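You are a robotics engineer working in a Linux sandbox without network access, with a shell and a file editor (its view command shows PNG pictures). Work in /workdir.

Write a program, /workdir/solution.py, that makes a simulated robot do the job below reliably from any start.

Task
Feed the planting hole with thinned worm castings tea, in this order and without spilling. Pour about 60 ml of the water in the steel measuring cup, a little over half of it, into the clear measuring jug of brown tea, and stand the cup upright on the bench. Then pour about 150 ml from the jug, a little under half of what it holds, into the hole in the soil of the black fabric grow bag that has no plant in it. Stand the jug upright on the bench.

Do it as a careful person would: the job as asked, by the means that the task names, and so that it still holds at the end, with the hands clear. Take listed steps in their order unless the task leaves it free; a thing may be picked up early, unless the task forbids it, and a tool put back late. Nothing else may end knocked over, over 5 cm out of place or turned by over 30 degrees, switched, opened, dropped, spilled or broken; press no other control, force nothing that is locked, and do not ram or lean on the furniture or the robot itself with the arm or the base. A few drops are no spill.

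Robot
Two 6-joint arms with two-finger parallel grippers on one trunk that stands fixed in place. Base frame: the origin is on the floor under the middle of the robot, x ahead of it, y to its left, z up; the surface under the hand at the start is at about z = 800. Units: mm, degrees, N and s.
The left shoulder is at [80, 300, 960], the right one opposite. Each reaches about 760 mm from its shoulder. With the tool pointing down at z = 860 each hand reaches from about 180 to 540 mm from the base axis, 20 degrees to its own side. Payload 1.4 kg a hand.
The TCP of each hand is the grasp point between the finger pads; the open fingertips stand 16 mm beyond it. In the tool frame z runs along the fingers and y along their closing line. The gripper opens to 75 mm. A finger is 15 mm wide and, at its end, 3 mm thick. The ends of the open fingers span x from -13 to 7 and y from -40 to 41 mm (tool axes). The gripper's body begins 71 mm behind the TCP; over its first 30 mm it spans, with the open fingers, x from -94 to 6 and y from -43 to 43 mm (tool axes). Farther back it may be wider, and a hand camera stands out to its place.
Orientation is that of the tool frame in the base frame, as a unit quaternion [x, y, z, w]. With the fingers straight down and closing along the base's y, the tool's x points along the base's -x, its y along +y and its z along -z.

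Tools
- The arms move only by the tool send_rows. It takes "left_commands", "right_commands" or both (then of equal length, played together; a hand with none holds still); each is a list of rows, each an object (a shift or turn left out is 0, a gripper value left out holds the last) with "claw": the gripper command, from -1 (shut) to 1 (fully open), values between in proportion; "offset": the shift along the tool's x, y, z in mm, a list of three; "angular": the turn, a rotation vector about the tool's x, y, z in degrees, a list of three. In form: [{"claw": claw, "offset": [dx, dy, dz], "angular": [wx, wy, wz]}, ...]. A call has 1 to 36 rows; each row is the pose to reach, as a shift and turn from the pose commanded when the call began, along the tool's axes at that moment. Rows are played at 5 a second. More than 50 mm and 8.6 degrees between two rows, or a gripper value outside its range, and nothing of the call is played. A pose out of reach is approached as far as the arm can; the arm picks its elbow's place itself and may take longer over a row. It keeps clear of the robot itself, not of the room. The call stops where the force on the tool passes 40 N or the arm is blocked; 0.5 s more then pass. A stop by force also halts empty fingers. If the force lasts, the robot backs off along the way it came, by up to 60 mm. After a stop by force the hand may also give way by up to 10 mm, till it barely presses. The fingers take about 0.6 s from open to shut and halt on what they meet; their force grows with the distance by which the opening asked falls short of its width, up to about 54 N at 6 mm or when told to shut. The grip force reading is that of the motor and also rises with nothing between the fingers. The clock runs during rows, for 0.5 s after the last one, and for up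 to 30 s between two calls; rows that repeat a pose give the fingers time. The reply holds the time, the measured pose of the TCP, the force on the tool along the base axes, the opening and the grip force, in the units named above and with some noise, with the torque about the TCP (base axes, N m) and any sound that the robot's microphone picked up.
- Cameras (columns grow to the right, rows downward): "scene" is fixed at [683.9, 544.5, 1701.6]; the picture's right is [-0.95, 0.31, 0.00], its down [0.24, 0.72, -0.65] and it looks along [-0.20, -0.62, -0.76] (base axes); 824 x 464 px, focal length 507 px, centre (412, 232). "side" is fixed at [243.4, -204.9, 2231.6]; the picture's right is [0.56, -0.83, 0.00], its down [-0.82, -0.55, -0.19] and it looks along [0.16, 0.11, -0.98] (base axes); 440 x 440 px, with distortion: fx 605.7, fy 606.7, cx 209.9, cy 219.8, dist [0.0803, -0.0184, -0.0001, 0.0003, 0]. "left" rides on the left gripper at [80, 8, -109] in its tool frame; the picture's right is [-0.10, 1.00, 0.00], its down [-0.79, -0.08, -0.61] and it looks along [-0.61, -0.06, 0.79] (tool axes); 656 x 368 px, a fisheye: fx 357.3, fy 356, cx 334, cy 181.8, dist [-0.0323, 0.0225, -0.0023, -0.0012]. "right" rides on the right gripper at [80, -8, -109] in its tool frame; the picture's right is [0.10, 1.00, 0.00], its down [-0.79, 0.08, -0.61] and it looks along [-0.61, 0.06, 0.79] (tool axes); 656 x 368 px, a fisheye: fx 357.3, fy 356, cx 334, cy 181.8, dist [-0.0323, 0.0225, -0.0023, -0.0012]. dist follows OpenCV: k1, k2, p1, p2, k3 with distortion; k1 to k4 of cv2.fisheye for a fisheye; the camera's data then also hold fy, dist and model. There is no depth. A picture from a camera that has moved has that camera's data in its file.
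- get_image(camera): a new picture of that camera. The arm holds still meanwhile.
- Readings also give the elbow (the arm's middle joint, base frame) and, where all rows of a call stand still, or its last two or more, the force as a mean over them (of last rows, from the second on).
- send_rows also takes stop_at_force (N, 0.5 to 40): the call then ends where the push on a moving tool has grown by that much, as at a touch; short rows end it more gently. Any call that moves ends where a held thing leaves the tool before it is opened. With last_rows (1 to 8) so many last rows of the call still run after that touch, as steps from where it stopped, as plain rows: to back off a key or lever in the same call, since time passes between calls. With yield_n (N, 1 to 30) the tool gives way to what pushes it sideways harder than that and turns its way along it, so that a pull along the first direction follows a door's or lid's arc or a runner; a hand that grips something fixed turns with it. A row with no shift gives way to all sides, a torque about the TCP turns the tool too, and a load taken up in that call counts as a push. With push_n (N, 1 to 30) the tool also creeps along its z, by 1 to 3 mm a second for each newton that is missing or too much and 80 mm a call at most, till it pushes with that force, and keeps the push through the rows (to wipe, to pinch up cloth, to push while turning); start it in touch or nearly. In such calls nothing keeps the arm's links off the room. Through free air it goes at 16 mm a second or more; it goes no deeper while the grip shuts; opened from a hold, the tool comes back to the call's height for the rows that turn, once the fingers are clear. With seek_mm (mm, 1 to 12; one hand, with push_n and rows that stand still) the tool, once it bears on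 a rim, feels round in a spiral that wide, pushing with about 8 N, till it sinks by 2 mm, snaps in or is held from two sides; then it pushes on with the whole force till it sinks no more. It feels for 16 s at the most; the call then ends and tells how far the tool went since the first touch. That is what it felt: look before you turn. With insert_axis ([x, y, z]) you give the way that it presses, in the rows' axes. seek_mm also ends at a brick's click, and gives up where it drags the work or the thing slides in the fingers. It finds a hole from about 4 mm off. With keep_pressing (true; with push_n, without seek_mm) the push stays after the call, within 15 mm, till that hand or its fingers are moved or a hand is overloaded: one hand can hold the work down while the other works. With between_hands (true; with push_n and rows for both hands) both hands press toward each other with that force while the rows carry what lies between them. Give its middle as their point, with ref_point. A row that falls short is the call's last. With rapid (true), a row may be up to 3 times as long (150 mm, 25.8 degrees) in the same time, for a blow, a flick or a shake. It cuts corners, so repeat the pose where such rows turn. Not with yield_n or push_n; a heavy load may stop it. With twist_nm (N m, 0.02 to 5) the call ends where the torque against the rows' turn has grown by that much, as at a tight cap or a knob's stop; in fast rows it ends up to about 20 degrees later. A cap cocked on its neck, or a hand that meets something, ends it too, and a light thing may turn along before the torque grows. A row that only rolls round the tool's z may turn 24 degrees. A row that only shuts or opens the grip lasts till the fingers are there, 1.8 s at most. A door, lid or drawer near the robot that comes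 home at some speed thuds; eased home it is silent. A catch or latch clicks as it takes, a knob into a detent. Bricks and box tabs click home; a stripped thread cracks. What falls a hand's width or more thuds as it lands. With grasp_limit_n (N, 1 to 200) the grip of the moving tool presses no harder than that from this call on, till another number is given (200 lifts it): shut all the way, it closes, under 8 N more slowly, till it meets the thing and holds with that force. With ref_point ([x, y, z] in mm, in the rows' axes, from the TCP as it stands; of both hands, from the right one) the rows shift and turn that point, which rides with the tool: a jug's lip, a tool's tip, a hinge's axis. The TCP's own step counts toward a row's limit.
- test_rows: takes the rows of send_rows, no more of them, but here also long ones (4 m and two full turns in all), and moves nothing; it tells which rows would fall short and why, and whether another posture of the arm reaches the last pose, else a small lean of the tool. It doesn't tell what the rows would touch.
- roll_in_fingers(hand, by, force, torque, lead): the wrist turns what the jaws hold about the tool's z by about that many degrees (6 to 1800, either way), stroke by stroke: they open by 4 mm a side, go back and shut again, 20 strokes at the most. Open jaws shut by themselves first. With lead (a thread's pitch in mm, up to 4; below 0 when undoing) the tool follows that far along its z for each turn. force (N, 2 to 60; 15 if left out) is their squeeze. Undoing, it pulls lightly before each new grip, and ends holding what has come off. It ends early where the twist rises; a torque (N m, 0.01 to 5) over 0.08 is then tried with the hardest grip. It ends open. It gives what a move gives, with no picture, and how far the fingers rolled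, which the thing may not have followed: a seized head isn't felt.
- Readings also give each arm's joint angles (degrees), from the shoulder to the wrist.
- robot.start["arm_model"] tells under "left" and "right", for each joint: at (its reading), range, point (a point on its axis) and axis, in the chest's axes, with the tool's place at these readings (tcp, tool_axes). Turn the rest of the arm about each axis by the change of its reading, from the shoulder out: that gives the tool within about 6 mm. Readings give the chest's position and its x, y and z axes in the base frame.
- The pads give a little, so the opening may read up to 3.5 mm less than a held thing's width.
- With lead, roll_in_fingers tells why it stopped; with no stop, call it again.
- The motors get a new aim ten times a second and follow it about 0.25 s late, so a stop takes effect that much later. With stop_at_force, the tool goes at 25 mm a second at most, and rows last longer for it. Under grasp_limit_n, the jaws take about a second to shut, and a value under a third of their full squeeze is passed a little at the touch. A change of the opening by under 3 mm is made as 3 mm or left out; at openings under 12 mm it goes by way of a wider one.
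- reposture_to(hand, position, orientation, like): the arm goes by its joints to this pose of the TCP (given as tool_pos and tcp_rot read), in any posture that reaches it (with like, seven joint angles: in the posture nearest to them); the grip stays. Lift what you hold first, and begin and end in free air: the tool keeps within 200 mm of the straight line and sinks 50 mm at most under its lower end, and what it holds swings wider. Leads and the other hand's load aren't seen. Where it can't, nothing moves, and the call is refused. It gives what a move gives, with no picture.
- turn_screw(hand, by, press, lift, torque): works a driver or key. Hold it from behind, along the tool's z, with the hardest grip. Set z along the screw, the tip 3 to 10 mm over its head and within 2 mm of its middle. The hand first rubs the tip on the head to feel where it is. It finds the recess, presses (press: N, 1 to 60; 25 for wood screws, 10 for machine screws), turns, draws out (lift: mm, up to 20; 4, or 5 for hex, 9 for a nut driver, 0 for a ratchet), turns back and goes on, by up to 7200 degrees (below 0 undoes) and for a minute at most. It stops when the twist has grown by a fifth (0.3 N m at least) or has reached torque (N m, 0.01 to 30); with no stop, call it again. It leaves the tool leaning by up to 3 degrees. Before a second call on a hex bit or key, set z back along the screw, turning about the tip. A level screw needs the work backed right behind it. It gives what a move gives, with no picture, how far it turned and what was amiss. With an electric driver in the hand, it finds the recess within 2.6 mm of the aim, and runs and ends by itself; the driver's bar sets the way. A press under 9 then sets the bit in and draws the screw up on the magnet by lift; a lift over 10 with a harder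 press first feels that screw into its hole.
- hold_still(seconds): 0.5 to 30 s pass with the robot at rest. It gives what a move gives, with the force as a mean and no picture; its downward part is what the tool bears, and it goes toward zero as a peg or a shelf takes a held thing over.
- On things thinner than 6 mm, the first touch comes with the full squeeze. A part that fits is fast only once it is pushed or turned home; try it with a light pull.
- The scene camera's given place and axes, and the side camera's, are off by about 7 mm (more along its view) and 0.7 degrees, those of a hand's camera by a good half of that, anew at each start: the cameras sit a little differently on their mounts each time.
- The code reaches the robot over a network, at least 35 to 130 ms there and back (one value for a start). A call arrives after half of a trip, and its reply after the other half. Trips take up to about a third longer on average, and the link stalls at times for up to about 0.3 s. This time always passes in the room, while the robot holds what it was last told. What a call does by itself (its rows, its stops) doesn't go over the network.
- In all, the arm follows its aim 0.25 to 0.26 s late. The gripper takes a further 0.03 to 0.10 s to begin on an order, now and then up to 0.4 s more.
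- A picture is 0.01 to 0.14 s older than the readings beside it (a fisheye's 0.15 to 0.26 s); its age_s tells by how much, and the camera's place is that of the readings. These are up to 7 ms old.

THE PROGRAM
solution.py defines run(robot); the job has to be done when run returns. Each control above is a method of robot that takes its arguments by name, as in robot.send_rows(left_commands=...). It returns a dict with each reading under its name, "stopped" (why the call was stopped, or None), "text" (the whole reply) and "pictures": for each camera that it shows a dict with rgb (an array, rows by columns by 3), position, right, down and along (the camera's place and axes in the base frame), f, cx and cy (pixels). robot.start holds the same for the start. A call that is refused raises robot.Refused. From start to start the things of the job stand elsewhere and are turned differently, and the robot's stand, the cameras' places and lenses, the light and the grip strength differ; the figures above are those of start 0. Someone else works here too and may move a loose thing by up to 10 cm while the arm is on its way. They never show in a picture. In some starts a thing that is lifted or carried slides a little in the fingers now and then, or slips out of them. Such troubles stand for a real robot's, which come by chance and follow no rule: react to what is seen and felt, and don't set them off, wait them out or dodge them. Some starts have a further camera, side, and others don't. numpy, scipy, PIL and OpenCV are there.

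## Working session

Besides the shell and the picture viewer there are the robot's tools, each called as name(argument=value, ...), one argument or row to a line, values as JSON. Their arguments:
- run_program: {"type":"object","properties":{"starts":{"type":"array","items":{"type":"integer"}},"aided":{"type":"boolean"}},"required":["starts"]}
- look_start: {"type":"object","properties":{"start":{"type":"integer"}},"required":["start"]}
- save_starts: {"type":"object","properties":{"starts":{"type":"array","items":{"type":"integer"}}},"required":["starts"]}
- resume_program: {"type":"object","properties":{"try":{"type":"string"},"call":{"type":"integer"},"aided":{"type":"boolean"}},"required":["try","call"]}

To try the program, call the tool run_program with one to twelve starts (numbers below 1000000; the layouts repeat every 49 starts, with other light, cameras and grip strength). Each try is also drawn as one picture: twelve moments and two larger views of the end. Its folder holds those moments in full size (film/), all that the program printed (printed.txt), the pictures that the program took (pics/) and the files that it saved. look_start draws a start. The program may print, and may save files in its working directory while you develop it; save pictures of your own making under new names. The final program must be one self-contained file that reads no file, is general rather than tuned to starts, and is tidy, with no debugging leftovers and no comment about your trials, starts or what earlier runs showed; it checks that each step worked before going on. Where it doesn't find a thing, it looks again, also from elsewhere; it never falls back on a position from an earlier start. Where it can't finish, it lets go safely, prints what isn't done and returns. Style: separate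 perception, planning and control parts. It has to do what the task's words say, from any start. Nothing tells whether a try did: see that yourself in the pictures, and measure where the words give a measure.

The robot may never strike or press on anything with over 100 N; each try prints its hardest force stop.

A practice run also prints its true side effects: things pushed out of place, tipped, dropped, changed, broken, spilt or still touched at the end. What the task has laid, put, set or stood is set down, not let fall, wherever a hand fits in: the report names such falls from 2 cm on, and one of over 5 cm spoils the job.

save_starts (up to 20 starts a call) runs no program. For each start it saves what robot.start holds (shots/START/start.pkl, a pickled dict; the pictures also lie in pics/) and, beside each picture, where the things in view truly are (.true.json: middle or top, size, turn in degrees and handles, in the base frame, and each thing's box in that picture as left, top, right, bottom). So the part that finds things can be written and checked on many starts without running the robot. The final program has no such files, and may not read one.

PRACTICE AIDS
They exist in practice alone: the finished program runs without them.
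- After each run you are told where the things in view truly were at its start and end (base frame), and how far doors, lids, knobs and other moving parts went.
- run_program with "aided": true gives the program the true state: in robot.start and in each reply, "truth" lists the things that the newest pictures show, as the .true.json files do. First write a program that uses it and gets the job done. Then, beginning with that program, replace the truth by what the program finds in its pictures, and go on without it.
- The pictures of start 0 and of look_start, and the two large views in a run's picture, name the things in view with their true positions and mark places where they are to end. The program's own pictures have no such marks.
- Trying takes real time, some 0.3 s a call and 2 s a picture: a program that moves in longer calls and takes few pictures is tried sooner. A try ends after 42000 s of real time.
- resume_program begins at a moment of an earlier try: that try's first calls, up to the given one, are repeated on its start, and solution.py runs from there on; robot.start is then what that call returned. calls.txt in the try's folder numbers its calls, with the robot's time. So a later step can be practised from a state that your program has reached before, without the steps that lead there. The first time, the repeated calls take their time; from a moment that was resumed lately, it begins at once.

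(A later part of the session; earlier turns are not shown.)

```bash
cd /workdir && cat src/e_planning.py
```

```text
# ======================================================================================
# Planning
# ======================================================================================

WANTED_GAP, LEAST_GAP = 45.0, 22.0
BERTH = 35.0  # added to those between the arms, which the robot does not let come close
STANDOFF = 70.0  # how far back along its fingers a hand begins to come for a vessel
BACKED = shift(0, 0, -STANDOFF)
LIFT = shift(0, 0, 45)
FURNITURE = np.array([(0, 0, SOLID, 1e5, BENCH),  # the bench, the beam under the arms, the pole on it
                      (-9850, 0, SOLID, 10000, 848), (-60, 0, SOLID, 40, 3000)])


@dataclass
class Held:
    """A vessel in a hand."""
    shape: Vessel
    grip: np.ndarray  # the tool's pose in the vessel's frame
    origin: np.ndarray  # the pose that it was taken from

    def pose(self, tool):
        return tool @ inverse(self.grip)


class Room:
    """What an arm must keep clear of: upright rings (x, y, inner, outer, top) and balls."""

    def __init__(self, rings=FURNITURE, centres=np.zeros((0, 3)), radii=np.zeros(0)):
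        self.rings, self.centres, self.radii = rings, centres, radii

    def with_rings(self, rings):
        return Room(np.vstack([self.rings, rings]), self.centres, self.radii)

    def with_thing(self, shape, pose):
        return self.with_rings([(*place(pose, [(x, 0, 0)])[0, :2], inner, outer, BENCH + top)
                                for x, inner, outer, top in shape.rings])

    def with_balls(self, centres, radii):
        radii = np.broadcast_to(radii, centres.shape[:-1]).ravel()
        return Room(self.rings, np.vstack([self.centres, centres.reshape(-1, 3)]), np.r_[self.radii, radii])

    def gaps(self, centres, radii=0.0):
        """Each ball's distance from the nearest obstacle, below zero inside one."""
        x, y, inner, outer, top = self.rings.T
        out = np.hypot(centres[..., :1] - x, centres[..., 1:2] - y)
        aside, above = np.maximum(inner - out, out - outer), centres[..., 2:] - top
        inside = np.minimum(np.maximum(aside, above), 0)
        gaps = (np.hypot(np.maximum(aside, 0), np.maximum(above, 0)) + inside).min(-1)
        if len(self.radii):
            squares = (centres ** 2).sum(-1)[..., None] + (self.centres ** 2).sum(-1) - 2 * centres @ self.centres.T
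            gaps = np.minimum(gaps, (np.sqrt(np.abs(squares)) - self.radii).min(-1))
        return gaps - radii

    def sight(self, eyes, targets):
        """For each eye, the share of the targets that no obstacle hides."""
        parts = np.linspace(0.1, 0.94, 13)[:, None, None]
        lines = eyes[:, None, None] + parts * (targets - eyes[:, None, None])
        return np.clip(self.gaps(lines).min(1) / 12, 0, 1).mean(-1)


def body(arm, q, held=None, opening=None):
    """The balls that cover an arm and what it holds."""
    if held is None:
        return arm.balls(q, opening)
    centres, radii = arm.balls(q, 0.0)
    skin = place(held.pose(arm.tool(q)), held.shape.skin)
    return np.concatenate([centres, skin], -2), np.r_[radii, np.zeros(len(held.shape.skin))]


def berth(arm, q):
    """The balls round an arm that the other one has to keep clear of."""
    centres, radii = body(arm, q, arm.held)
    return centres, radii + BERTH


def arm_gap(arm, q, other):
    """The least distance between an arm, in these postures, and the other one."""
    (mine, my_radii), (theirs, their_radii) = arm.balls(q), other.balls(other.q)
    return (length(mine[..., None, :] - theirs) - my_radii[:, None] - their_radii).min()


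def ease(arm, tools, room, opening=None):
    """How much room (mm) the arm has at these tool poses, from obstacles, joint limits and full stretch."""
    q, leeway = arm.solve(tools)
    reach = (UPPER_ARM + FOREARM) * (1 - np.cos(np.radians(q[..., 2] + arm.bias[2] - ELBOW_BEND) / 2))
    score = np.minimum(2.5 * leeway, 1.5 * reach)
    reached = score > 0
    for part in np.array_split(np.flatnonzero(reached), 1 + reached.sum() // 1000):
        gaps = room.gaps(*arm.balls(q.reshape(-1, 6)[part], opening)).min(-1)
        score.flat[part] = np.minimum(score.flat[part], gaps)
    return score


def relax(arm, path, room, held, tilt_limit):
    """Push a path away from obstacles and limits while keeping it short; its ends stay."""
    def strain(q):
        parts = [np.maximum(WANTED_GAP - room.gaps(*body(arm, q, held)), 0), 8 * np.maximum(8 - arm.leeway(q), 0)]
        if held is not None:
            upright = held.pose(arm.tool(q))
            parts += [40 * upright[..., :2, 2], 15 * np.maximum(tilt_of(upright) - tilt_limit, 0)[..., None]]
        return np.concatenate(parts, -1)

    count = len(path)
    first, second = np.diff(np.eye(count), axis=0), np.diff(np.eye(count), 2, axis=0)
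    tension = np.kron(8 * first.T @ first + 20 * second.T @ second, np.diag([1, 1, 1, 0.4, 0.4, 0.2]))
    probes = np.vstack([np.zeros(6), 0.05 * np.eye(6)])[:, None]

    def cost(way):
        return (strain(way[1:-1]) ** 2).sum() + way.ravel() @ tension @ way.ravel()

    damping, present = 3.0, cost(path)
    for _ in range(40):
        strains = strain(path[1:-1] + probes)
        slopes = (strains[1:] - strains[0]) / 0.05
        stiffness = tension[6:-6, 6:-6] + damping * np.eye(6 * count - 12)
        for k, block in enumerate(np.einsum("ikr,jkr->kij", slopes, slopes)):
            stiffness[6 * k:6 * k + 6, 6 * k:6 * k + 6] += block
        pull = (tension @ path.ravel())[6:-6] + np.einsum("ikr,kr->ki", slopes, strains[0]).ravel()
        trial = path.copy()
        trial[1:-1] -= np.linalg.solve(stiffness, pull).reshape(-1, 6)
        gain = present - cost(trial)
        if gain > 0:
            path, present, damping = trial, present - gain, damping / 2
            if gain < 0.003 * present:
                break
        else:
            damping = 6 * damping + 1
    return path


def plan_path(arm, start, goal, room, held=None):
    """Joint angles on a free way from start to goal, or None."""
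    ends = np.array([start, goal])
    least = np.minimum(LEAST_GAP, room.gaps(*body(arm, ends, held)).min(0) - 4)
    tilt_limit = 180 if held is None else max(tilt_of(held.pose(arm.tool(ends))).max(), held.shape.carry_tilt - 4)
    middle = ends.mean(0)
    detours = [middle, middle + [0, -20, -10, 10, 0, 0], np.r_[middle[0], -15, 65, 60, 0, middle[5]],
               middle + [25, -15, 0, 0, 0, 0], middle + [-25, -15, 0, 0, 0, 0], np.r_[middle[0], -45, 110, 60, 0, 0]]
    for via in detours:
        path = relax(arm, resample([start, via, goal], [0, 0.5, 1], np.linspace(0, 1, 24)), room, held, tilt_limit)
        fine = resample(path, np.arange(24), np.linspace(0, 23, 139))
        clear = (room.gaps(*body(arm, fine, held)) >= least).all()
        level = held is None or tilt_of(held.pose(arm.tool(fine))).max() < tilt_limit + 4
        if clear and level and arm.leeway(fine).min() > min(2, arm.leeway(ends).min() - 1):
            return path
    return None


def straight_path(arm, tools):
    q, leeway = arm.solve(np.array(tools))
    if leeway.min() < -1:
        raise Trouble(f"the {arm.side} arm cannot reach along a straight move")
    return q


def rim_pinches(shape, azimuths, leans):
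    """Grips with one finger inside the wall and one outside, the hand leaning along the rim."""
    azimuth, flip, lean = grid(np.outer((-1, 1), azimuths).ravel(), (0, 180), leans)
    radius = shape.rim - 2 - shape.pinch_depth * np.tan(np.radians(shape.taper))
    middle = (shape.pinch_depth * np.tan(np.radians(lean)) - 16 * np.sin(np.radians(lean))) / 2  # of the pinched wall
    grips = (turn("z", azimuth) @ shift(radius, 0, shape.height - shape.pinch_depth) @ turn("y", shape.taper)
             @ turn("z", 90 + flip) @ turn("x", 180) @ shift(-middle, 0, 0) @ turn("y", -lean))
    vessel = Room(FURNITURE[:1]).with_thing(shape, shift(0, 0, BENCH))
    return grips[vessel.gaps(place(shift(0, 0, BENCH) @ grips, HAND_BALLS[:, :3]), HAND_BALLS[:, 3]).min(-1) > 10]


def handle_grips():
    """Grips on the flat faces of the jug's handle, one finger through it, the hand clear of the rim and the bench."""
    flip, lean = grid((0, 180), (62, 68, 74))
    return shift(HANDLE_BAR, 0, 77) @ turn("y", 1.5) @ turn("z", 90 + flip) @ turn("x", 180) @ turn("y", -lean)


def insecurity(pinches):
    """What is taken off the ease of rim pinches: the farther one leans, the more readily the curved wall slides."""
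    return (180 - tilt_of(pinches)) ** 2 / 120


CUP_PINCHES = rim_pinches(CUP, range(50, 171, 20), (15, 25, 35))
FAR_CUP_PINCHES = rim_pinches(CUP, range(50, 171, 20), (45, 55))  # reach farther, but let the cup twist
JUG_PINCHES = rim_pinches(JUG, (45, 60, 75, 90, 110, 130), (15, 25, 35, 45, 55))  # clear of the handle and the spout
HANDLE_GRIPS = handle_grips()
AMPLE = 50.0  # more ease than this gains nothing


def comfort(ease):
    """What an ease is worth in a choice: little counts steeply."""
    return ease - 4 * np.maximum(15 - ease, 0)


def taking_ease(arm, tools, shape, room):
    """Ease of coming to these tool poses and lifting; the hand may come nearer to the bench than to other things."""
    room = Room(room.rings - np.outer(room.rings[:, 4] == BENCH, (0, 0, 0, 0, 25)), room.centres, room.radii)
    score = ease(arm, tools, room, shape.straddle).clip(max=AMPLE)
    for poses in (LIFT @ tools, tools @ BACKED):
        live = score > 0
        score[live] = np.minimum(score[live], ease(arm, poses[live], room, shape.straddle))
    return score


@dataclass
class Pour:
    """A way of tipping a vessel about a point of its lip, which stays over a spot; or a stack of such ways."""
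    lip: np.ndarray  # in the vessel's frame
    spot: np.ndarray  # x, y and the height that the vessel stays above
    heading: np.ndarray  # the way that the liquid runs
    dip: float = 0.0  # it begins this much higher, and comes down as it tips

    def pose(self, tilt):
        depth = self.lip[..., 2] * np.cos(np.radians(tilt)) + np.interp(tilt, (12, 32), (self.dip, 0))
        return (shift(self.spot[..., 0], self.spot[..., 1], self.spot[..., 2] + depth) @ turn("z", self.heading)
                @ turn("y", tilt) @ turn("z", -bearing(self.lip)) @ shift(*np.moveaxis(-self.lip, -1, 0)))

    def __getitem__(self, k):
        return Pour(self.lip[k], self.spot[k], self.heading[k], self.dip)


def pour_ease(arm, pours, grips, shape, room):
    """Ease of each pour with its grip, at the worst of its tilts."""
    poses = np.array([pours.pose(tilt) for tilt in shape.tilts])
    score = np.minimum(2.5 * arm.solve(poses @ grips)[1].min(0), AMPLE)
    for pose in poses:
        live = score > 0
        score[live] = np.minimum.reduce([score[live], ease(arm, pose[live] @ grips[live], room, 0.0),
                                         room.gaps(place(pose[live], shape.skin)).min(-1) + 25])
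    return score


def cup_pours(arm, grips, jug, room):
    """Ways of pouring from the cup into the jug: each one's grip (by number), the pours and their worth."""
    number, aside, heading = grid(np.arange(len(grips)), np.linspace(90, 270, 9), np.arange(0, 360, 20))
    azimuth = bearing(grips[number, :3, 3]) + aside
    keep = np.abs(wrap(azimuth)) >= 85  # the handle stays up
    number, azimuth, heading = number[keep], azimuth[keep], heading[keep]
    pours = Pour(polar(CUP.rim, azimuth, CUP.height), jug[:3, 3] + polar(22, heading, JUG.height - 4), heading, 32.0)
    return number, pours, pour_ease(arm, pours, grips[number], CUP, room)


def jug_pours(arm, grips, bag, room):
    """Ways of pouring from the jug into the hole, as for the cup. Low and central is best."""
    number, heading, nearer, height = grid(np.arange(len(grips)), np.arange(0, 360, 15), (0, 30), (205, 235, 265))
    spot = bag[:3, 3] + polar(nearer, bearing(arm.base - bag[:3, 3]), height) - polar(15, heading, 0)
    pours = Pour(np.tile(SPOUT, (len(number), 1)), spot, heading)
    return number, pours, pour_ease(arm, pours, grips[number], JUG, room) - nearer / 5 - (height - 205) / 12


def best_per_grip(number, worth, count):
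    best = np.full(count, -np.inf)
    np.maximum.at(best, number, worth)
    return best


def stands(shape, room, bare, front):
    """Poses in which a vessel can stand: on bare bench, no nearer than `front`, and clear of all else."""
    x, y, yaw = grid(np.arange(front, 650, 30), np.arange(-480, 120, 30), np.arange(0, 360, 20))
    poses = shift(x, y, BENCH) @ turn("z", yaw)
    poses = poses[bare(place(poses[::18], np.vstack([circle(r, 0, 10) for r in (20, 45, shape.rim + 25)]))).mean(-1)
                  .repeat(18) > 0.95]
    upper = Room(room.rings[1:], room.centres, room.radii)
    clear = np.concatenate([upper.gaps(place(part, shape.skin)).min(-1) for part in np.array_split(poses, 8)])
    return poses[clear > 40]


def bring(arm, jug, spots, merit, room):
    """The best of the spots, given their merits, for an arm to bring the jug to: its ease, the pose and the grip."""
    burden = apart(spots, jug) / 40 + angle_between(spots, jug) / 20
    hopeful = np.argsort(burden - merit)[:400]
    grips = np.vstack([HANDLE_GRIPS, JUG_PINCHES])
    risk = np.r_[np.zeros(len(HANDLE_GRIPS)), 15 + insecurity(JUG_PINCHES)]
    lifting = taking_ease(arm, jug @ grips, JUG, room)
    grips, risk, lifting = grips[lifting > 0], risk[lifting > 0], lifting[lifting > 0]
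    if not len(grips) or not len(spots):
        return -np.inf, None, None
    giving = np.minimum(taking_ease(arm, spots[hopeful, None] @ grips, JUG, room), lifting)
    least = np.minimum(giving, merit[hopeful, None])
    spot, grip = np.unravel_index((comfort(least) + giving / 10 - burden[hopeful, None] - risk).argmax(), least.shape)
    return least[spot, grip], spots[hopeful[spot]], grips[grip]


@dataclass
class Views:
    """Postures of an arm, and the poses of its hand's camera in them."""
    camera: Camera
    q: np.ndarray
    poses: np.ndarray

    @classmethod
    def sample(cls, camera, count=200000):
        low, high = np.array([-85, -60, 25, -60, -60, -105]), np.array([85, 70, 155, 80, 60, 105])
        q = np.random.default_rng(0).uniform(low, high, (count, 6))
        poses = camera.arm.tool(q) @ camera.seat()
        return cls(camera, q, poses)[(poses[:, 2, 3] > BENCH + 130) & (poses[:, 2, 2] < -0.15)]

    def __getitem__(self, keep):
        return Views(self.camera, self.q[keep], self.poses[keep])

    def __len__(self):
        return len(self.q)

    @property
    def eyes(self):
        return self.poses[:, :3, 3]

    def framing(self, targets, distance=(0, 1e4), elevation=(0, 90)):
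        """Which views show each target, from within this range of distances and elevations."""
        rays = self.eyes[:, None] - targets
        far = length(rays)
        up = np.degrees(np.arcsin(rays[..., 2] / far))
        return ((far > distance[0]) & (far < distance[1]) & (up > elevation[0]) & (up < elevation[1])
                & self.camera.shows(place(inverse(self.poses), targets)))

    def roomy(self, room, most=1500):
        """Those that keep the arm well clear, and by how much."""
        views = self[:most]
        gaps = room.gaps(*self.camera.arm.balls(views.q, FULL_OPENING)).min(-1)
        return views[gaps > 35], gaps[gaps > 35].clip(max=70)

    def onto(self, targets, view, room, screens):
        """Those that take in all the targets, rated by the room for the arm and by how little the screens hide."""
        views = self[self.framing(targets.mean(0)[None], *view)[:, 0]]
        views = Views(self.camera, views.q, self.camera.arm.tool(views.q) @ self.camera.seat())
        views, gaps = views[views.framing(targets).all(-1)].roomy(room)
        return views, gaps + 400 * screens.sight(views.eyes, targets[::2])


def backdrop(eyes, targets, room, bare):
    """For each eye, the share of the targets that it sees against bare bench."""
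    rays = targets - eyes[:, None]
    behind = targets + rays * ((BENCH - targets[:, 2]) / rays[..., 2])[..., None]
    lines = targets + np.linspace(0, 1, 8)[:, None, None, None] * (behind - targets)
    return ((room.gaps(lines).min(0) > 0) & bare(behind)).mean(-1)


# Ranges of distance and elevation to look from.
STEEP_VIEW, WIDE_VIEW, LEVEL_VIEW = ((250, 450), (50, 85)), ((250, 560), (36, 85)), ((290, 520), (24, 45))
FULL_VIEW = 625  # the merit of a view that shows all of the tea against bare bench


class Planner:
    """Chooses views, grips, stands and pours from what is known of the scene and of the arms."""

    def __init__(self, scene, left, right):
        self.scene, self.left, self.right = scene, left, right

    def other(self, arm):
        return self.left if arm is self.right else self.right

    def holder(self, shape):
        return next((arm for arm in (self.left, self.right) if arm.held and arm.held.shape is shape), None)

    def standing(self, *shapes):
        return [shape for shape in shapes if shape in self.scene.things and not self.holder(shape)]

    def pose(self, shape):
        arm = self.holder(shape)
        return arm.held.pose(arm.tool(arm.q)) if arm else self.scene.things[shape].pose()

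    def room(self, arm=None, without=()):
        """The obstacles for an arm; with no arm, those apart from the arms."""
        room, things = Room(), self.scene.things
        for shape in (BAG, CUP, JUG):
            if shape not in things:  # it might be anywhere
                room = room.with_rings([(0, 0, SOLID, 1e5, BENCH + shape.height + 1)])
            elif self.standing(shape) and shape not in without:
                room = room.with_thing(shape, self.pose(shape))
        if things:  # what stands behind the things is not known
            back = max(thing.position[0] for thing in things.values())
            room = room.with_rings([(1e4 + back + 150, 0, SOLID, 1e4, BENCH + 160),
                                    (1e4 + back + 260, 0, SOLID, 1e4, 3000)])
        if arm is not None:
            other = self.other(arm)
            room = room.with_balls(*berth(other, other.q))
        return room

    def landmarks(self, shape):
        """Points of a vessel that a look at it should take in."""
        if shape is CUP:
            handle = [(105, 0, CUP.height)] if self.scene.orient(CUP) > 0.3 else circle(80, CUP.height, 6)
            return place(self.pose(CUP), np.vstack([circle(48, CUP.height, 6), handle]))
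        return place(self.pose(JUG), np.vstack([circle(58, 5, 4), circle(62, 65, 8)]))

    def views_of(self, shape, views, ranges, postures=()):
        """Views of a vessel and their merits, given the postures that the other arm is about to take."""
        arm, targets = views.camera.arm, self.landmarks(shape)
        other = self.other(arm)
        q = np.vstack([other.q, *postures])
        views, merit = views.onto(targets, ranges, self.room().with_balls(*berth(other, q)),
                                  self.room(without=[shape]).with_balls(*other.balls(q)))
        if shape is JUG and len(views):
            dark = Room(FURNITURE[1:]).with_balls(*other.balls(q[-1]))
            for screen in self.standing(BAG, CUP):
                dark = dark.with_thing(screen, self.pose(screen))
            merit += 200 * backdrop(views.eyes, targets, dark, self.scene.bare)
        return views, merit

    def free_stands(self, shape, room):
        """The bench is known to reach as far forward as the things have stood."""
        cups = [s.thing.position[0] + shape.rim for s in self.scene.sightings if s.thing.shape is CUP]
        return stands(shape, room, self.scene.bare, min([self.pose(BAG)[0, 3] - BAG.rim + 10] + cups))

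    def stand(self, arm, room=None):
        """Where an arm can stand what it holds, clear of the room and near where it was taken from."""
        held = arm.held
        poses = self.free_stands(held.shape, room or self.room(arm))
        if not len(poses):
            return held.origin
        score = (comfort(taking_ease(arm, poses @ held.grip, held.shape, self.room(arm)))
                 - length(poses[:, :3, 3] - held.origin[:3, 3]) / 10 - angle_between(poses, held.origin) / 8)
        return poses[score.argmax()]

    def cup_grip(self, jug, grips=CUP_PINCHES):
        """The right hand's best grip to take the cup and pour into the jug at this pose: its score, and the grip."""
        arm, room = self.right, self.room(without=[CUP, JUG]).with_thing(JUG, jug)
        taking = taking_ease(arm, self.pose(CUP) @ grips, CUP, room)
        grips, taking = grips[taking > 0], taking[taking > 0]
        if not len(grips):
            return -np.inf, None
        number, _, worth = cup_pours(arm, grips, jug, room)
        score = np.minimum(taking, best_per_grip(number, worth, len(grips)))
        roll = arm.solve(self.pose(CUP) @ grips)[0][:, 5]
        best = np.argmax(comfort(score - 10) - insecurity(grips) - np.abs(roll) / 15)
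        return score[best], grips[best]

    def handle_ease(self, poses, without=()):
        """The left hand's ease of taking the jug at these poses, with each of the handle grips."""
        return taking_ease(self.left, poses[..., None, :, :] @ HANDLE_GRIPS, JUG, self.room(without=[JUG, *without]))

    def jug_for_cup(self):
        """If the jug stands badly for pouring into it, a better pose and the right hand's grip to bring it there.
        A pose that will also suit the left hand is best."""
        jug, room = self.pose(JUG), self.room(without=[JUG])
        here = self.cup_grip(jug)[0]
        if here > 15:
            return None
        spots = self.free_stands(JUG, room)
        far = length(spots[:, :2, 3] - self.right.base[:2])
        spots = spots[(far > 400) & (far < 540)]
        merit = self.handle_ease(spots, without=[CUP]).max(-1).clip(min=15)
        for _ in range(4):
            bringing, pose, grip = bring(self.right, jug, spots, merit, room)
            if bringing < 0:
                break
            if self.cup_grip(pose)[0] > 15:
                return pose, grip
            merit[apart(spots, pose) < 50] = -100
        return None

    def cup_stand(self):
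        """Where to stand the held cup, out of the way of the work with the jug."""
        pose, left_grip, right_grip = self.jug_route()
        way = blend(self.pose(JUG), pose, 5)
        room = self.room(self.right).with_balls(place(way, JUG.skin[::2]), 10.0)
        coming = self.left.solve(pose @ np.array([left_grip @ BACKED, left_grip]))[0]
        room = room.with_balls(*self.left.balls(coming, JUG.straddle))
        if right_grip is not None:
            room = room.with_balls(*self.right.balls(self.right.solve(way[::2] @ right_grip)[0], JUG.straddle))
        return self.stand(self.right, room)

    def jug_route(self, direct=False):
        """The pose at which the left hand is to take the jug, its grip, and the right hand's if that must bring it."""
        room, pose, bringing = self.room(without=[JUG]), self.pose(JUG), None
        here = self.handle_ease(pose).max()
        if here < 15 and not direct:
            spots = self.free_stands(JUG, room)
            spots = spots[length(spots[:, :2, 3] - self.left.base[:2]) < 700]
            there, *brought = bring(self.right, pose, spots, self.handle_ease(spots).max(-1), room)
            if there > here:
                pose, bringing = brought
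        taking = self.handle_ease(pose)
        if taking.max() < 4:
            raise Trouble("the jug is out of reach")
        return pose, HANDLE_GRIPS[taking.argmax()], bringing

    def showing(self, views):
        """A stand for the left hand's jug, over which its tea is in full view of the right hand's camera."""
        arm, held, room = copy(self.left), self.left.held, self.room()
        poses = self.free_stands(JUG, room)
        poses = np.vstack([[held.origin], poses[taking_ease(arm, poses @ held.grip, JUG, room) > 30]])
        burden = apart(poses, held.origin) / 10 + angle_between(poses, held.origin) / 10
        burden += apart(poses, self.pose(BAG)) / 15
        worth, untried = np.full(len(poses), -np.inf), np.argsort(burden)
        for _ in range(30):
            k = untried[0]
            arm.q = arm.solve(LIFT @ poses[k] @ held.grip)[0]
            merit = np.sort(Planner(self.scene, arm, self.right).views_of(JUG, views, LEVEL_VIEW)[1])[-4:].sum() / 4
            worth[k] = merit - burden[k]
            untried = untried[(apart(poses[untried], poses[k]) > 85) | (angle_between(poses[untried], poses[k]) > 30)]
            if merit > FULL_VIEW or not len(untried):
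                break
        return poses[worth.argmax()]

    def pour(self, arm):
        """The best way of pouring from what an arm holds to whose start there is a free path."""
        held, room = arm.held, self.room()
        ways, target = (cup_pours, JUG) if held.shape is CUP else (jug_pours, BAG)
        _, pours, worth = ways(arm, held.grip[None], self.pose(target), room)
        starts = arm.solve(pours.pose(held.shape.tilts[0]) @ held.grip)[0]
        for best in np.argsort(length(starts - arm.q) / 20 - worth)[:8]:
            if worth[best] > 0 and plan_path(arm, arm.q, starts[best], room, held) is not None:
                return pours[best]
        raise Trouble(f"no way to pour from the {held.shape.name}")


CUP_FILL = 110.0  # about; the tilts are corrected by what the jug's level shows


@dataclass
class Dosing:
    """The progress of pouring an amount in a few goes, each of which is measured by the level in the jug."""
    shape: Vessel
    wanted: float
    tolerance: float
    caution: float  # the first go with a new grip aims this much short
    trust: float  # how much the level after a go counts, against what the tilt should have given
    start: float = None  # what the jug held before the first go
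    done: float = 0.0
    zero: float = None  # the reading that stands for nothing poured
    lag: float = None  # how much farther than its shape suggests the vessel has to be tipped in this grip
    reached: float = None  # the tilt of a go that is not measured yet

    @property
    def sign(self):
        return -1 if self.shape is JUG else 1

    @property
    def finished(self):
        return self.done > self.wanted - self.tolerance

    @property
    def content(self):
        return (self.start if self.shape is JUG else CUP_FILL) - self.done

    def in_jug(self, more=0.0):
        """What the jug holds once so much more has been poured."""
        return self.start + self.sign * (self.done + more)

    def plausible(self):
        """The least and the most that a reading of the jug can give by now."""
        ends = self.in_jug(), self.in_jug(0 if self.reached is None else self.wanted - self.done + self.caution)
        return min(ends) - 25, max(ends) + 25

    def next_go(self):
        """The tilts at which the flow should begin and end, and the volume that should run."""
        first = self.lag is None
        amount = np.clip(self.wanted - self.done - first * self.caution, 0, self.wanted - self.caution)
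        lag = self.shape.lag if first else self.lag
        begin, end = (min(pouring_tilt(self.shape, self.content - part) + lag, self.shape.tilts[-1] + 4)
                      for part in (0, amount))
        return begin, end, amount

    def record(self, reading):
        """Take in the volume read in the jug before the first go with a grip, or after a go."""
        if self.reached is None:
            self.zero = reading - self.sign * self.done
        else:
            expected = self.done + self.next_go()[2]
            self.done = expected + self.trust * (self.sign * (reading - self.zero) - expected)
            self.lag, self.reached = self.reached - pouring_tilt(self.shape, self.content), None

    def recount(self, volume):
        """Take in what the jug is found to hold when it stands."""
        self.done, self.reached = self.sign * (volume - self.start), None
```

```bash
cd /workdir && cat src/d_perception.py
```

```text
# ======================================================================================
# Perception. Outlines of the things are fitted to edges in the pictures. All the sightings
# together tell where the things are and how the arms' joints and the cameras are off.
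# ======================================================================================

class Unknown:
    """Some numbers to be estimated, with a first guess and its spread."""

    def __init__(self, guess, spread):
        self.guess = np.array(guess, float)
        self.spread = np.broadcast_to(np.array(spread, float), self.guess.shape)
        self.value = self.guess.copy()


def adjust(sightings, unknowns, rounds=3):
    """Fit the unknowns to the sightings by robust least squares."""
    unknowns = list(dict.fromkeys(unknowns))
    ends = np.cumsum([len(u.value) for u in unknowns])
    columns = {u: np.arange(end - len(u.value), end) for u, end in zip(unknowns, ends)}
    blocks = []
    for sighting in sightings:
        mine = [u for u in sighting.unknowns() if u in columns]
        misfit, slopes = sighting.misfit(), []
        for unknown in mine:
            for k in range(len(unknown.value)):
                unknown.value[k] += 0.01
                slopes.append((sighting.misfit() - misfit) / 0.01)
                unknown.value[k] -= 0.01
        if mine:
            blocks.append((sighting, np.concatenate([columns[u] for u in mine]), np.array(slopes)))
    firmness = np.concatenate([u.spread for u in unknowns]) ** -2.0
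    for done in range(rounds):
        normal = np.diag(firmness)
        pull = firmness * np.concatenate([u.value - u.guess for u in unknowns])
        for sighting, index, slopes in blocks:
            misfit = sighting.misfit()
            scale = max(sighting.noise, 1.5 * np.median(np.abs(misfit)))
            weighted = slopes / (1 + (misfit / scale) ** 2) / sighting.noise ** 2 / EDGES_PER_CLUE
            normal[np.ix_(index, index)] += weighted @ slopes.T
            pull[index] += weighted @ misfit
        step = np.linalg.solve(normal, pull)
        for unknown in unknowns:
            unknown.value -= step[columns[unknown]]


EDGES_PER_CLUE = 6  # neighbouring edge points err alike, so this many count as one


def sample(image, pixels):
    return ndimage.map_coordinates(image, [pixels[..., 1], pixels[..., 0]], order=1, mode="nearest")


class Camera:
    """A camera's lens and its seat, in the room or on an arm's tool."""

    def __init__(self, name, data, arm=None):
        self.name, self.arm = name, arm
        self.size = np.array(data["rgb"].shape[1::-1])
        self.focal = np.array([data["f"], data.get("fy", data["f"])])
        self.centre = np.array([data["cx"], data["cy"]])
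        self.dist = np.array(data.get("dist", np.zeros(5)), float)
        self.fisheye = data.get("model") == "fisheye"
        u, _, v = np.linalg.svd(np.stack([data["right"], data["down"], data["along"]], 1))
        self.given = pose_of(u @ v, data["position"])
        self.error = Unknown(np.zeros(6), (2.5, 2.5, 4, 0.3, 0.3, 0.3) if arm else (5, 5, 9, 0.5, 0.5, 0.5))
        self.bias = None
        self.open_view = np.ones(self.size[::-1], np.uint8)
        if arm:
            self.given = inverse(arm.tool(arm.q, bias=0)) @ self.given
            self.bias = Unknown(np.zeros(6), (1.3, 1.8, 1.8, 2.8, 1.8, 1.8))
            arm.bias = self.bias.value
            centres, radii = arm.balls(np.zeros(6), FULL_OPENING)
            self.open_view = self.unhidden(place(inverse(arm.tool(np.zeros(6)) @ self.given), centres), radii)

    def seat(self):
        return self.given @ nudge(self.error.value)

    def project(self, points):
        """Pixels of points in the camera's frame; those far out of view land outside the picture."""
        k, off_axis = self.dist, length(points[..., :2]) + 1e-9
        angle = np.arctan2(off_axis, points[..., 2])
        if self.fisheye:
            t = np.minimum(angle, 1.3) ** 2
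            radius = angle * (1 + t * (k[0] + t * (k[1] + t * (k[2] + t * k[3]))))
        else:
            t = np.tan(np.minimum(angle, 0.8)) ** 2
            radius = np.tan(np.minimum(angle, 1.4)) * (1 + t * (k[0] + t * (k[1] + t * k[4])))
        return points[..., :2] * (radius / off_axis)[..., None] * self.focal + self.centre

    def unhidden(self, centres, radii):
        """Mask of the pixels that balls in the camera's frame leave free."""
        mask = np.ones(self.size[::-1], np.uint8)
        for centre, radius in zip(centres, radii + 2):
            if length(centre) > 1.2 * radius and centre[2] > radius:
                facing = turn("z", bearing(centre)) @ turn("y", np.degrees(np.arccos(centre[2] / length(centre))))
                rim = place(facing, circle(radius, np.sqrt(centre @ centre - radius ** 2), 16))
                cv2.fillConvexPoly(mask, cv2.convexHull(self.project(rim).astype(np.int32)), 0)
        return mask

    def covers(self, pixels, mask=None, border=4):
        inside = ((pixels > border) & (pixels < self.size - 1 - border)).all(-1)
        if mask is None:
            return inside
        at = np.clip(pixels.round().astype(int), 0, self.size - 1)
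        return inside & (mask[at[..., 1], at[..., 0]] > 0)

    def shows(self, points):
        return self.covers(self.project(points), self.open_view, border=20)


class Picture:
    """A picture, the joint angles that it was taken at, and the parts of it that the arms leave free."""

    def __init__(self, camera, rgb, centres, radii):
        self.camera, self.q = camera, camera.arm and camera.arm.q
        self.wobble = Unknown(np.zeros(6), (0.15, 0.15, 0.15, 0.3, 0.4, 0.9)) if camera.arm else None  # backlash
        self.free = camera.unhidden(place(inverse(self.pose()), centres), radii)
        rgb = cv2.GaussianBlur(rgb.astype(np.float32), (0, 0), 0.7)
        bright = rgb[..., 1] >= np.percentile(rgb[..., 1], 90)
        self.rgb = rgb / np.median(rgb[bright], 0)  # the bench comes out about white
        self.shade = self.rgb[..., 1].copy()

    def pose(self):
        camera = self.camera
        if camera.arm is None:
            return camera.seat()
        return camera.arm.tool(self.q + self.wobble.value) @ camera.seat()

    def project(self, points):
        return self.camera.project(place(inverse(self.pose()), points))

    def covers(self, pixels):
        return self.camera.covers(pixels, self.free)

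    def unknowns(self):
        return [u for u in (self.camera.error, self.camera.bias, self.wobble) if u is not None]

    def slopes(self, blur, faint):
        """The brightness gradient, scaled to length one at edges that are well over `faint`."""
        down, right = np.gradient(np.log(cv2.GaussianBlur(self.shade, (0, 0), blur) + 0.15))
        norm = np.sqrt(down ** 2 + right ** 2 + faint ** 2)
        return right / norm, down / norm

    @cached_property
    def red_strokes(self):
        red, green, blue = np.moveaxis(np.log(self.rgb + 0.1), -1, 0)
        return cv2.morphologyEx(red - 1.5 * green + 0.5 * blue, cv2.MORPH_TOPHAT, np.ones((9, 9)))

    def ink(self, blur, faint):
        """How much more red print there is at each pixel than around it."""
        ink = self.red_strokes ** 2 / (self.red_strokes ** 2 + faint ** 2)
        return cv2.GaussianBlur(ink, (0, 0), blur) - cv2.GaussianBlur(ink, (0, 0), 3 * blur + 3)

    def print_at(self, points, faint):
        """How clearly (about 0 to 2) red print stands out at points, and which of them show."""
        ink, pixels = self.ink(1, faint), self.project(points)
        visible = self.camera.covers(pixels)
        return sample(ink / np.sqrt(cv2.GaussianBlur(ink ** 2, (0, 0), 6) + 0.02 ** 2), pixels) * visible, visible

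    def across(self, points, ahead):
        """Pixels of points on curves, and the unit normals to the right of the way towards `ahead`."""
        pixels, onward = self.project(points), self.project(ahead)
        along = onward - pixels
        return pixels, along[..., ::-1] * [-1, 1] / (length(along)[..., None] + 1e-9)

    def alignment(self, points, ahead, blur, faint):
        """How well (up to 1) lines in the picture run through points towards `ahead`, and which points show."""
        pixels, normals = self.across(points, ahead)
        right, down = self.slopes(0.6, faint)
        cos2, sin2 = (sample(cv2.GaussianBlur(part, (0, 0), blur), pixels)
                      for part in (right ** 2 - down ** 2, 2 * right * down))
        visible = self.covers(pixels)
        x, y = np.moveaxis(normals, -1, 0)
        return (cos2 * (x ** 2 - y ** 2) + sin2 * 2 * x * y) * visible, visible


YAWS = np.arange(-180, 180, 2.0)
# How free a thing's x, y, z and its two leans are in a fit.
STANDING, LIFTED = (300, 300, 0.3, 0.05, 0.05), (30, 30, 30, 0.3, 0.3)
PUT, UNMOVED = (6, 6, 0.3, 0.05, 0.05), (0.02, 0.02, 0.02, 0.01, 0.01)
ROUGHLY_SEEN, WELL_SEEN = (60, 60, 30, 3, 3), (30, 30, 4, 0.7, 0.7)


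class Thing:
    """Where a thing is believed to be: its foot's position and its lean, the top of its cone, and its yaw."""

    def __init__(self, shape, position, freedom=STANDING, top=None):
        self.shape = shape
        self.stand = Unknown([*position, 0, 0][:5], freedom)
        self.top = top or Unknown([shape.cone.top], shape.cone.top_spread)
        self.yaw, self.yaw_hint = 0.0, np.zeros(len(YAWS))

    @property
    def position(self):
        return self.stand.value[:3].copy()

    def pose(self):
        return shift(*self.position) @ turn("z", self.yaw)

    def surface(self, azimuth, fraction):
        cone = self.shape.cone
        pose, top = nudge(np.r_[self.stand.value, 0]), self.top.value[0]
        if self.shape is JUG:  # the tea stays level
            top = top - polar(tea_radius(top), azimuth, 0) @ pose[2, :3]
        z = cone.floor + fraction * (top - cone.floor)
        return place(pose, polar(cone.radius + cone.flare * z, azimuth, z))

    def outline(self, picture, count, offset=np.zeros(3)):
        """Points of the cone's outline: azimuths, fractions of the height, pixels, outward normals, visibility."""
        cone = self.shape.cone
        eye = picture.pose()[:3, 3] - self.position - offset
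        reach = (cone.radius + cone.flare * eye[..., 2:]) / length(eye[..., :2])[..., None]
        near = np.degrees(np.arccos(np.clip(reach, -1, 1)))  # half the arc of the foot that shows
        around = np.linspace(-180, 180, count, endpoint=False) + 0 * near
        rungs = np.linspace(0.2, 0.8, count // 12 if cone.top > cone.floor else 0)
        sides = np.repeat([-1, 1], len(rungs)) * near
        azimuth = bearing(eye)[..., None] + np.concatenate([around, sides], -1)
        fraction = np.concatenate([np.abs(around) >= near, np.tile(rungs, 2) + 0 * near], -1)
        real = np.concatenate([np.isfinite(around), np.abs(sides) > 20], -1)
        pixels, normals = picture.across(self.surface(azimuth, fraction) + offset[..., None, :],
                                         self.surface(azimuth + 0.5, fraction) + offset[..., None, :])
        return azimuth, fraction, pixels, normals, real & picture.covers(pixels)


class Sighting:
    """The edges found along a thing's outline in a picture, within `reach` pixels of where it should be."""

    def __init__(self, picture, thing, reach):
        self.picture, self.thing = picture, thing
        azimuth, fraction, pixels, normals, visible = thing.outline(picture, 72)
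        steps = np.arange(-reach - 1, reach + 1.01, 0.5)
        rise = np.gradient(sample(picture.shade, pixels[:, None] + steps[:, None] * normals[:, None]), 0.5, axis=1)
        rise = np.maximum(rise, -thing.shape.cone.shine ** 3 * rise)
        before, here, after = rise[:, :-2], rise[:, 1:-1], rise[:, 2:]
        peaks = np.where((here >= before) & (here > after), here * np.exp(-0.5 * (steps[1:-1] / reach) ** 2), 0)
        pick = np.arange(len(pixels)), peaks.argmax(1)
        before, here, after = before[pick], here[pick], after[pick]
        offset = steps[1:-1][pick[1]] + 0.25 * np.clip((before - after) / (before - 2 * here + after - 1e-9), -2, 2)
        found = visible & (peaks[pick] > 0.012)
        self.azimuth, self.fraction, self.normals = azimuth[found], fraction[found], normals[found]
        self.edges = (pixels + offset[:, None] * normals)[found]
        self.visible = visible.mean()
        self.size = np.sqrt(cv2.contourArea(cv2.convexHull(pixels.astype(np.float32))) / np.pi)  # radius in pixels
        self.noise = 0.3 + thing.shape.cone.roughness * self.size
        self.count = max(visible.sum(), 1)

    def unknowns(self):
        return self.picture.unknowns() + [self.thing.stand, self.thing.top]

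    def misfit(self):
        pixels = self.picture.project(self.thing.surface(self.azimuth, self.fraction))
        return ((pixels - self.edges) * self.normals).sum(-1)

    @cached_property
    def yaw_votes(self):
        return yaw_match(self.picture, self.thing)

    def agreement(self):
        """The share of the visible outline that lies on an edge."""
        return (np.abs(self.misfit()) < 2.5 * self.noise).sum() / self.count


def likeness(picture, shape, pixels):
    """How well (0 to 1) the colours inside outlines suit a thing: dark bag, red-brown tea, shiny grey cup."""
    middle = pixels.mean(-2, keepdims=True)
    inside = np.concatenate([middle + part * (pixels[..., k::3, :] - middle)
                             for k, part in enumerate((0.3, 0.6, 0.85))], -2)
    red, green, blue = (sample(picture.rgb[..., k], inside) for k in range(3))
    redness, yellowness = (red - green) / (red + green + 0.1), (green - blue) / (green + blue + 0.15)
    if shape is BAG:
        return np.interp(np.percentile(red, 80, axis=-1), (0.35, 0.55), (1, 0))
    if shape is JUG:
        return (np.interp(redness.mean(-1), (0.02, 0.06), (0, 1)) * np.interp(yellowness.mean(-1), (0.05, 0.12), (1, 0))
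                * np.interp(np.percentile(green, 85, axis=-1), (0.55, 0.8), (1, 0)))
    return (np.interp(np.abs(redness).mean(-1), (0.04, 0.07), (1, 0))
            * np.interp(np.abs(yellowness).mean(-1), (0.05, 0.09), (1, 0))
            * np.interp(green.std(-1), (0.04, 0.1), (0, 1)) * np.interp(green.mean(-1), (0.2, 0.3), (0, 1)))


def edge_match(picture, shape, pixels, normals, visible, blur):
    """How well (0 to 1) outlines run along edges that are darker inside."""
    right, down = picture.slopes(blur, 0.015)
    rising = (sample(right, pixels) * normals[..., 0] + sample(down, pixels) * normals[..., 1]) * visible
    return (np.maximum(rising, -shape.cone.shine * rising) ** 3).sum(-1) / np.maximum(visible.sum(-1), 0.7 * visible.shape[-1])


def stroke_points(shape):
    """Points along the edges of a vessel's handle and spout, and points just ahead of them."""
    strokes = np.array(shape.strokes, float)
    part = np.linspace(0.05, 0.95, 8)[:, None, None]
    return [(strokes[:, 0] + (part + step) * (strokes[:, 1] - strokes[:, 0])).reshape(-1, 3) for step in (0, 0.02)]


def yaw_match(picture, thing):
    """For each of YAWS, how well a vessel's handle, and the jug's spout and scale, show where they would be."""
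    poses = nudge(np.r_[thing.stand.value, 0]) @ turn("z", YAWS)
    points, ahead = stroke_points(thing.shape)
    match = picture.alignment(place(poses, points), place(poses, ahead), 1.0, thing.shape.faintness)[0].mean(-1)
    if thing.shape is CUP:
        return match
    marks = place(poses, SCALE[::2])
    rays, normals = picture.pose()[:3, 3] - marks, (marks - thing.position) * [1, 1, 0]
    facing = np.abs((rays * normals).sum(-1)) / length(rays) / length(normals)
    return np.maximum(match + (picture.print_at(marks, 0.03)[0] * np.sqrt(facing)).mean(-1), 0) ** 2


def refine(match, pose, pivot, spread):
    """The pose near this one that matches best, by ever narrower random trials on an ever sharper picture.
    It shifts and turns in the frame `pivot`, and spins about its own axis, by about `spread`."""
    rng, best, scatter = np.random.default_rng(0), np.zeros((1, 7)), np.eye(7)
    for count, blur in zip((6000, 3000, 2000, 1000, 1000, 600, 600, 400, 400, 400), (6, 5, 4, 3, 3, 2, 2, 1, 1, 1)):
        trials = best[rng.integers(len(best), size=count)] + rng.multivariate_normal(np.zeros(7), scatter, count)
        moves = trials * spread
        poses = pivot @ nudge(moves[:, :6]) @ inverse(pivot) @ pose @ turn("z", moves[:, 6])
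        score = match(poses, blur)
        order = np.argsort(0.0015 * blur * (trials ** 2).sum(-1) - score / max(score.max(), 1e-6))[:30]
        best, scatter = trials[order], 0.4 * np.cov(trials[order].T)
    return poses[order[0]]


def fit_cup(picture, pose, pivot, spread):
    """Fit the cup, near a camera, by its rim, foot, sides and handle. Gives how well they show, and the pose."""
    eye = place(inverse(pose), picture.pose()[None, :3, 3])[0]
    near = np.degrees(np.arccos(min(CUP.rim / length(eye[:2]), 1)))
    around, front = np.arange(0, 360, 10), bearing(eye) + np.linspace(-near, near, 16)
    sides, z = grid(bearing(eye) + np.array([-near, near]), np.linspace(0.15, 0.8, 10) * CUP.height)
    foot, flare = CUP.bowl[:2]
    points, ahead = (np.vstack([polar(CUP.rim, around + step, CUP.height - 1), polar(foot, front + step, 0),
                                polar(foot + flare * (z + step), sides, z + step), handle])
                     for step, handle in enumerate(stroke_points(CUP)))

    def match(poses, blur):
        aligned, visible = picture.alignment(place(poses, points), place(poses, ahead), blur, CUP.faintness)
        return aligned.sum(-1) / np.maximum(visible.sum(-1), np.median(visible.sum(-1)).clip(20))

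    pose = refine(match, pose, pivot, spread)
    return match(pose, 1), pose


def seen_grip(picture, tool, grip):
    """The tool's pose in the held cup's frame, as the hand's own picture shows it; None if it does not."""
    clarity, pose = fit_cup(picture, tool @ inverse(grip), tool, (8, 3, 8, 3, 6, 3, 7))
    return inverse(pose) @ tool if clarity > 0.55 else None


def sunk(picture, seen, expected):
    """How far straight below where it is expected a point is, that a picture shows in line with `seen`."""
    eye = picture.pose()[:3, 3]
    ray = seen - eye
    return (expected - eye - ray * length((expected - eye)[:2]) / length(ray[:2]))[2]


def scan(picture, shape, low, high, top=None):
    """The likeliest positions of a thing in a box of space."""
    step = shape.cone.radius / 8
    spots = np.stack(grid(*(np.arange(a, b + 1, size) for a, b, size in zip(low, high, (step, step, 30)))), -1)
    spots = spots[picture.camera.covers(picture.project(spots + [0, 0, shape.cone.top / 2]))]
    if not len(spots):
        return []
    scale = picture.camera.focal[0] / np.median(length(spots - picture.pose()[:3, 3]))
    _, _, pixels, normals, visible = Thing(shape, np.zeros(3), top=top).outline(picture, 24, spots)
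    score = edge_match(picture, shape, pixels, normals, visible, np.clip(0.4 * step * scale, 1, 4))
    hopeful = np.argsort(-score)[:2500]
    score, pixels, spots = score[hopeful] * likeness(picture, shape, pixels[hopeful]), pixels[hopeful], spots[hopeful]
    found = []
    while len(found) < 5 and score.max() > 0.3:
        best = score.argmax()
        found.append(spots[best])
        score[length(pixels.mean(-2) - pixels[best].mean(-2)) < 0.2 * shape.cone.radius * scale] = 0
    return found


def trace(picture, shape, position, freedom, top=None):
    """Fit a thing's outline, from about `position`, to this picture alone. Gives its merit and the sighting."""
    probe = Thing(shape, position, freedom, None if top is None else Unknown(top.value, shape.cone.top_spread))
    size = Sighting(picture, probe, 2).size
    for part in (0.1, 0.06, 0.04, 0.03):
        sighting = Sighting(picture, probe, max(part * size, 1.5) + size * shape.cone.roughness)
        if len(sighting.edges) < 30:
            return 0.0, sighting
        adjust([sighting], [probe.stand, probe.top], 4)
    _, _, pixels, normals, visible = probe.outline(picture, 72)
    merit = (edge_match(picture, shape, pixels, normals, visible, 0.6 + size * shape.cone.roughness) * sighting.agreement()
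             * likeness(picture, shape, pixels))
    if shape is CUP:
        merit *= np.interp(yaw_match(picture, probe).max(), (0.1, 0.5), (0.6, 1))
    return merit, sighting


WORK_LOW, WORK_HIGH = np.array([200, -600, BENCH]), np.array([800, 500, BENCH])
GOOD_MERIT, SURE_YAW = 0.42, 0.6
MOVED = 12.0  # a thing that shows farther than this from where it was has been moved


class Scene:
    """What is known of the things, and all the sightings that it rests on."""

    def __init__(self):
        self.things = {}
        self.sightings = []
        self.pictures = []

    def sightings_of(self, shape):
        return [s for s in self.sightings if s.thing.stand is self.things[shape].stand]

    def search(self, picture, shape, near=None, within=130, freedom=None):
        """The best sighting of a thing in a picture, anywhere on the bench or near a position; or None."""
        camera = picture.camera
        rough = camera.arm is not None and len({s.picture for s in self.sightings if s.picture.camera is camera}) < 2
        low, high = (WORK_LOW, WORK_HIGH) if near is None else (near - [within, within, 0], near + [within, within, 0])
        depth = np.array([0, 0, 30 if rough else 0])
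        top = self.things[shape].top if shape in self.things else None
        starts = scan(picture, shape, low - 3 * depth[::-1] - depth, high + 3 * depth[::-1] + depth, top)
        starts += [] if near is None else [near]
        traced = [trace(picture, shape, start, freedom or (ROUGHLY_SEEN if rough else WELL_SEEN), top) for start in starts]
        merit, sighting = max(traced, key=lambda pair: pair[0], default=(0, None))
        return sighting if merit > GOOD_MERIT else None

    def _unknowns(self):
        return list(dict.fromkeys(u for s in self.sightings for u in s.unknowns()))

    def _strain(self):
        return sum((((u.value - u.guess) / u.spread) ** 2).sum() for u in self._unknowns())

    def _admit(self, sighting, thing):
        """Add a sighting of a thing, unless it contradicts the others."""
        before = self._strain()
        sighting.thing = thing
        self.sightings.append(sighting)
        saved = [(u, u.value.copy()) for u in self._unknowns()]
        for _ in range(2):
            adjust(self.sightings, self._unknowns())
        if self._strain() < before + 50 and sighting.agreement() > 0.5:
            return True
        self.sightings.pop()
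        for unknown, value in saved:
            unknown.value[:] = value
        return False

    def look_for(self, picture, shape):
        """Update a thing from a picture; tells whether it showed. One that has moved starts a new record."""
        known = self.things.get(shape)
        sighting = known and self.search(picture, shape, known.position) or self.search(picture, shape)
        if sighting is None:
            return False
        x, y, _ = sighting.thing.position
        if known and self._admit(sighting, known):
            return True
        thing = Thing(shape, (x, y, BENCH), top=known and known.top)
        if not self._admit(sighting, thing):
            return False
        thing.yaw = known.yaw if known else 0.0
        self.things[shape] = thing
        return True

    def orient(self, shape):
        """Find a vessel's yaw from its sightings; tells by how much it beats any other."""
        thing = self.things[shape]
        votes = sum((s.yaw_votes for s in self.sightings_of(shape)), thing.yaw_hint)
        votes = ndimage.gaussian_filter1d(votes, 1.0, mode="wrap")
        thing.yaw = YAWS[votes.argmax()]
        return votes.max() - votes[np.abs(wrap(YAWS - thing.yaw)) > 24].max()

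    def put(self, shape, pose, gently):
        """Note that a vessel has left a hand at this pose."""
        thing = Thing(shape, (*pose[:2, 3], BENCH), PUT if gently else STANDING, self.things[shape].top)
        thing.yaw = bearing(pose[:3, 0])
        thing.yaw_hint = gently * 0.4 * np.exp(-0.5 * (wrap(YAWS - thing.yaw) / 12) ** 2)
        self.things[shape] = thing

    @property
    def tea(self):
        return tea_volume(self.things[JUG].top.value[0])

    def refill(self, volume, spread=1):
        """Note that the jug now holds this much, with this doubt (mm) about its level."""
        self.things[JUG] = copy(self.things[JUG])
        self.things[JUG].top = Unknown([tea_level(volume)], spread)

    def bare(self, points):
        """Which points at the bench's height have shown as bare bench, or have had a vessel on them."""
        points = points * [1, 1, 0] + [0, 0, BENCH]
        bare = np.zeros(points.shape[:-1], bool)
        for picture in self.pictures:
            pixels = picture.project(points)
            colour = np.stack([sample(picture.rgb[..., k], pixels) for k in range(3)], -1)
            bare |= picture.covers(pixels) & (colour.min(-1) > 0.6) & (np.ptp(colour, axis=-1) < 0.15)
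        for thing in {s.thing for s in self.sightings if s.thing.shape is not BAG}:
            bare |= length(points - thing.position) < thing.shape.rim + 15
        return bare

    def gauge(self, picture, stand, least, most, freedom):
        """The jug's tea, fitted from about this stand and between these volumes; None unless it shows well."""
        traced = []
        for level in np.arange(tea_level(least) + 2, tea_level(most), 3):
            top, starts = Unknown([level], JUG.cone.top_spread), [stand]
            if freedom is not UNMOVED:
                starts += scan(picture, JUG, stand - [50, 50, 0], stand + [50, 50, 0], top)[:1]
            traced += [trace(picture, JUG, start, freedom, top) for start in starts]
        good = [(merit, sighting.thing) for merit, sighting in traced
                if merit > 0.55 and sighting.visible > 0.88 and least < tea_volume(sighting.thing.top.value[0]) < most]
        return max(good, key=lambda pair: pair[0], default=(0, None))[1]
```

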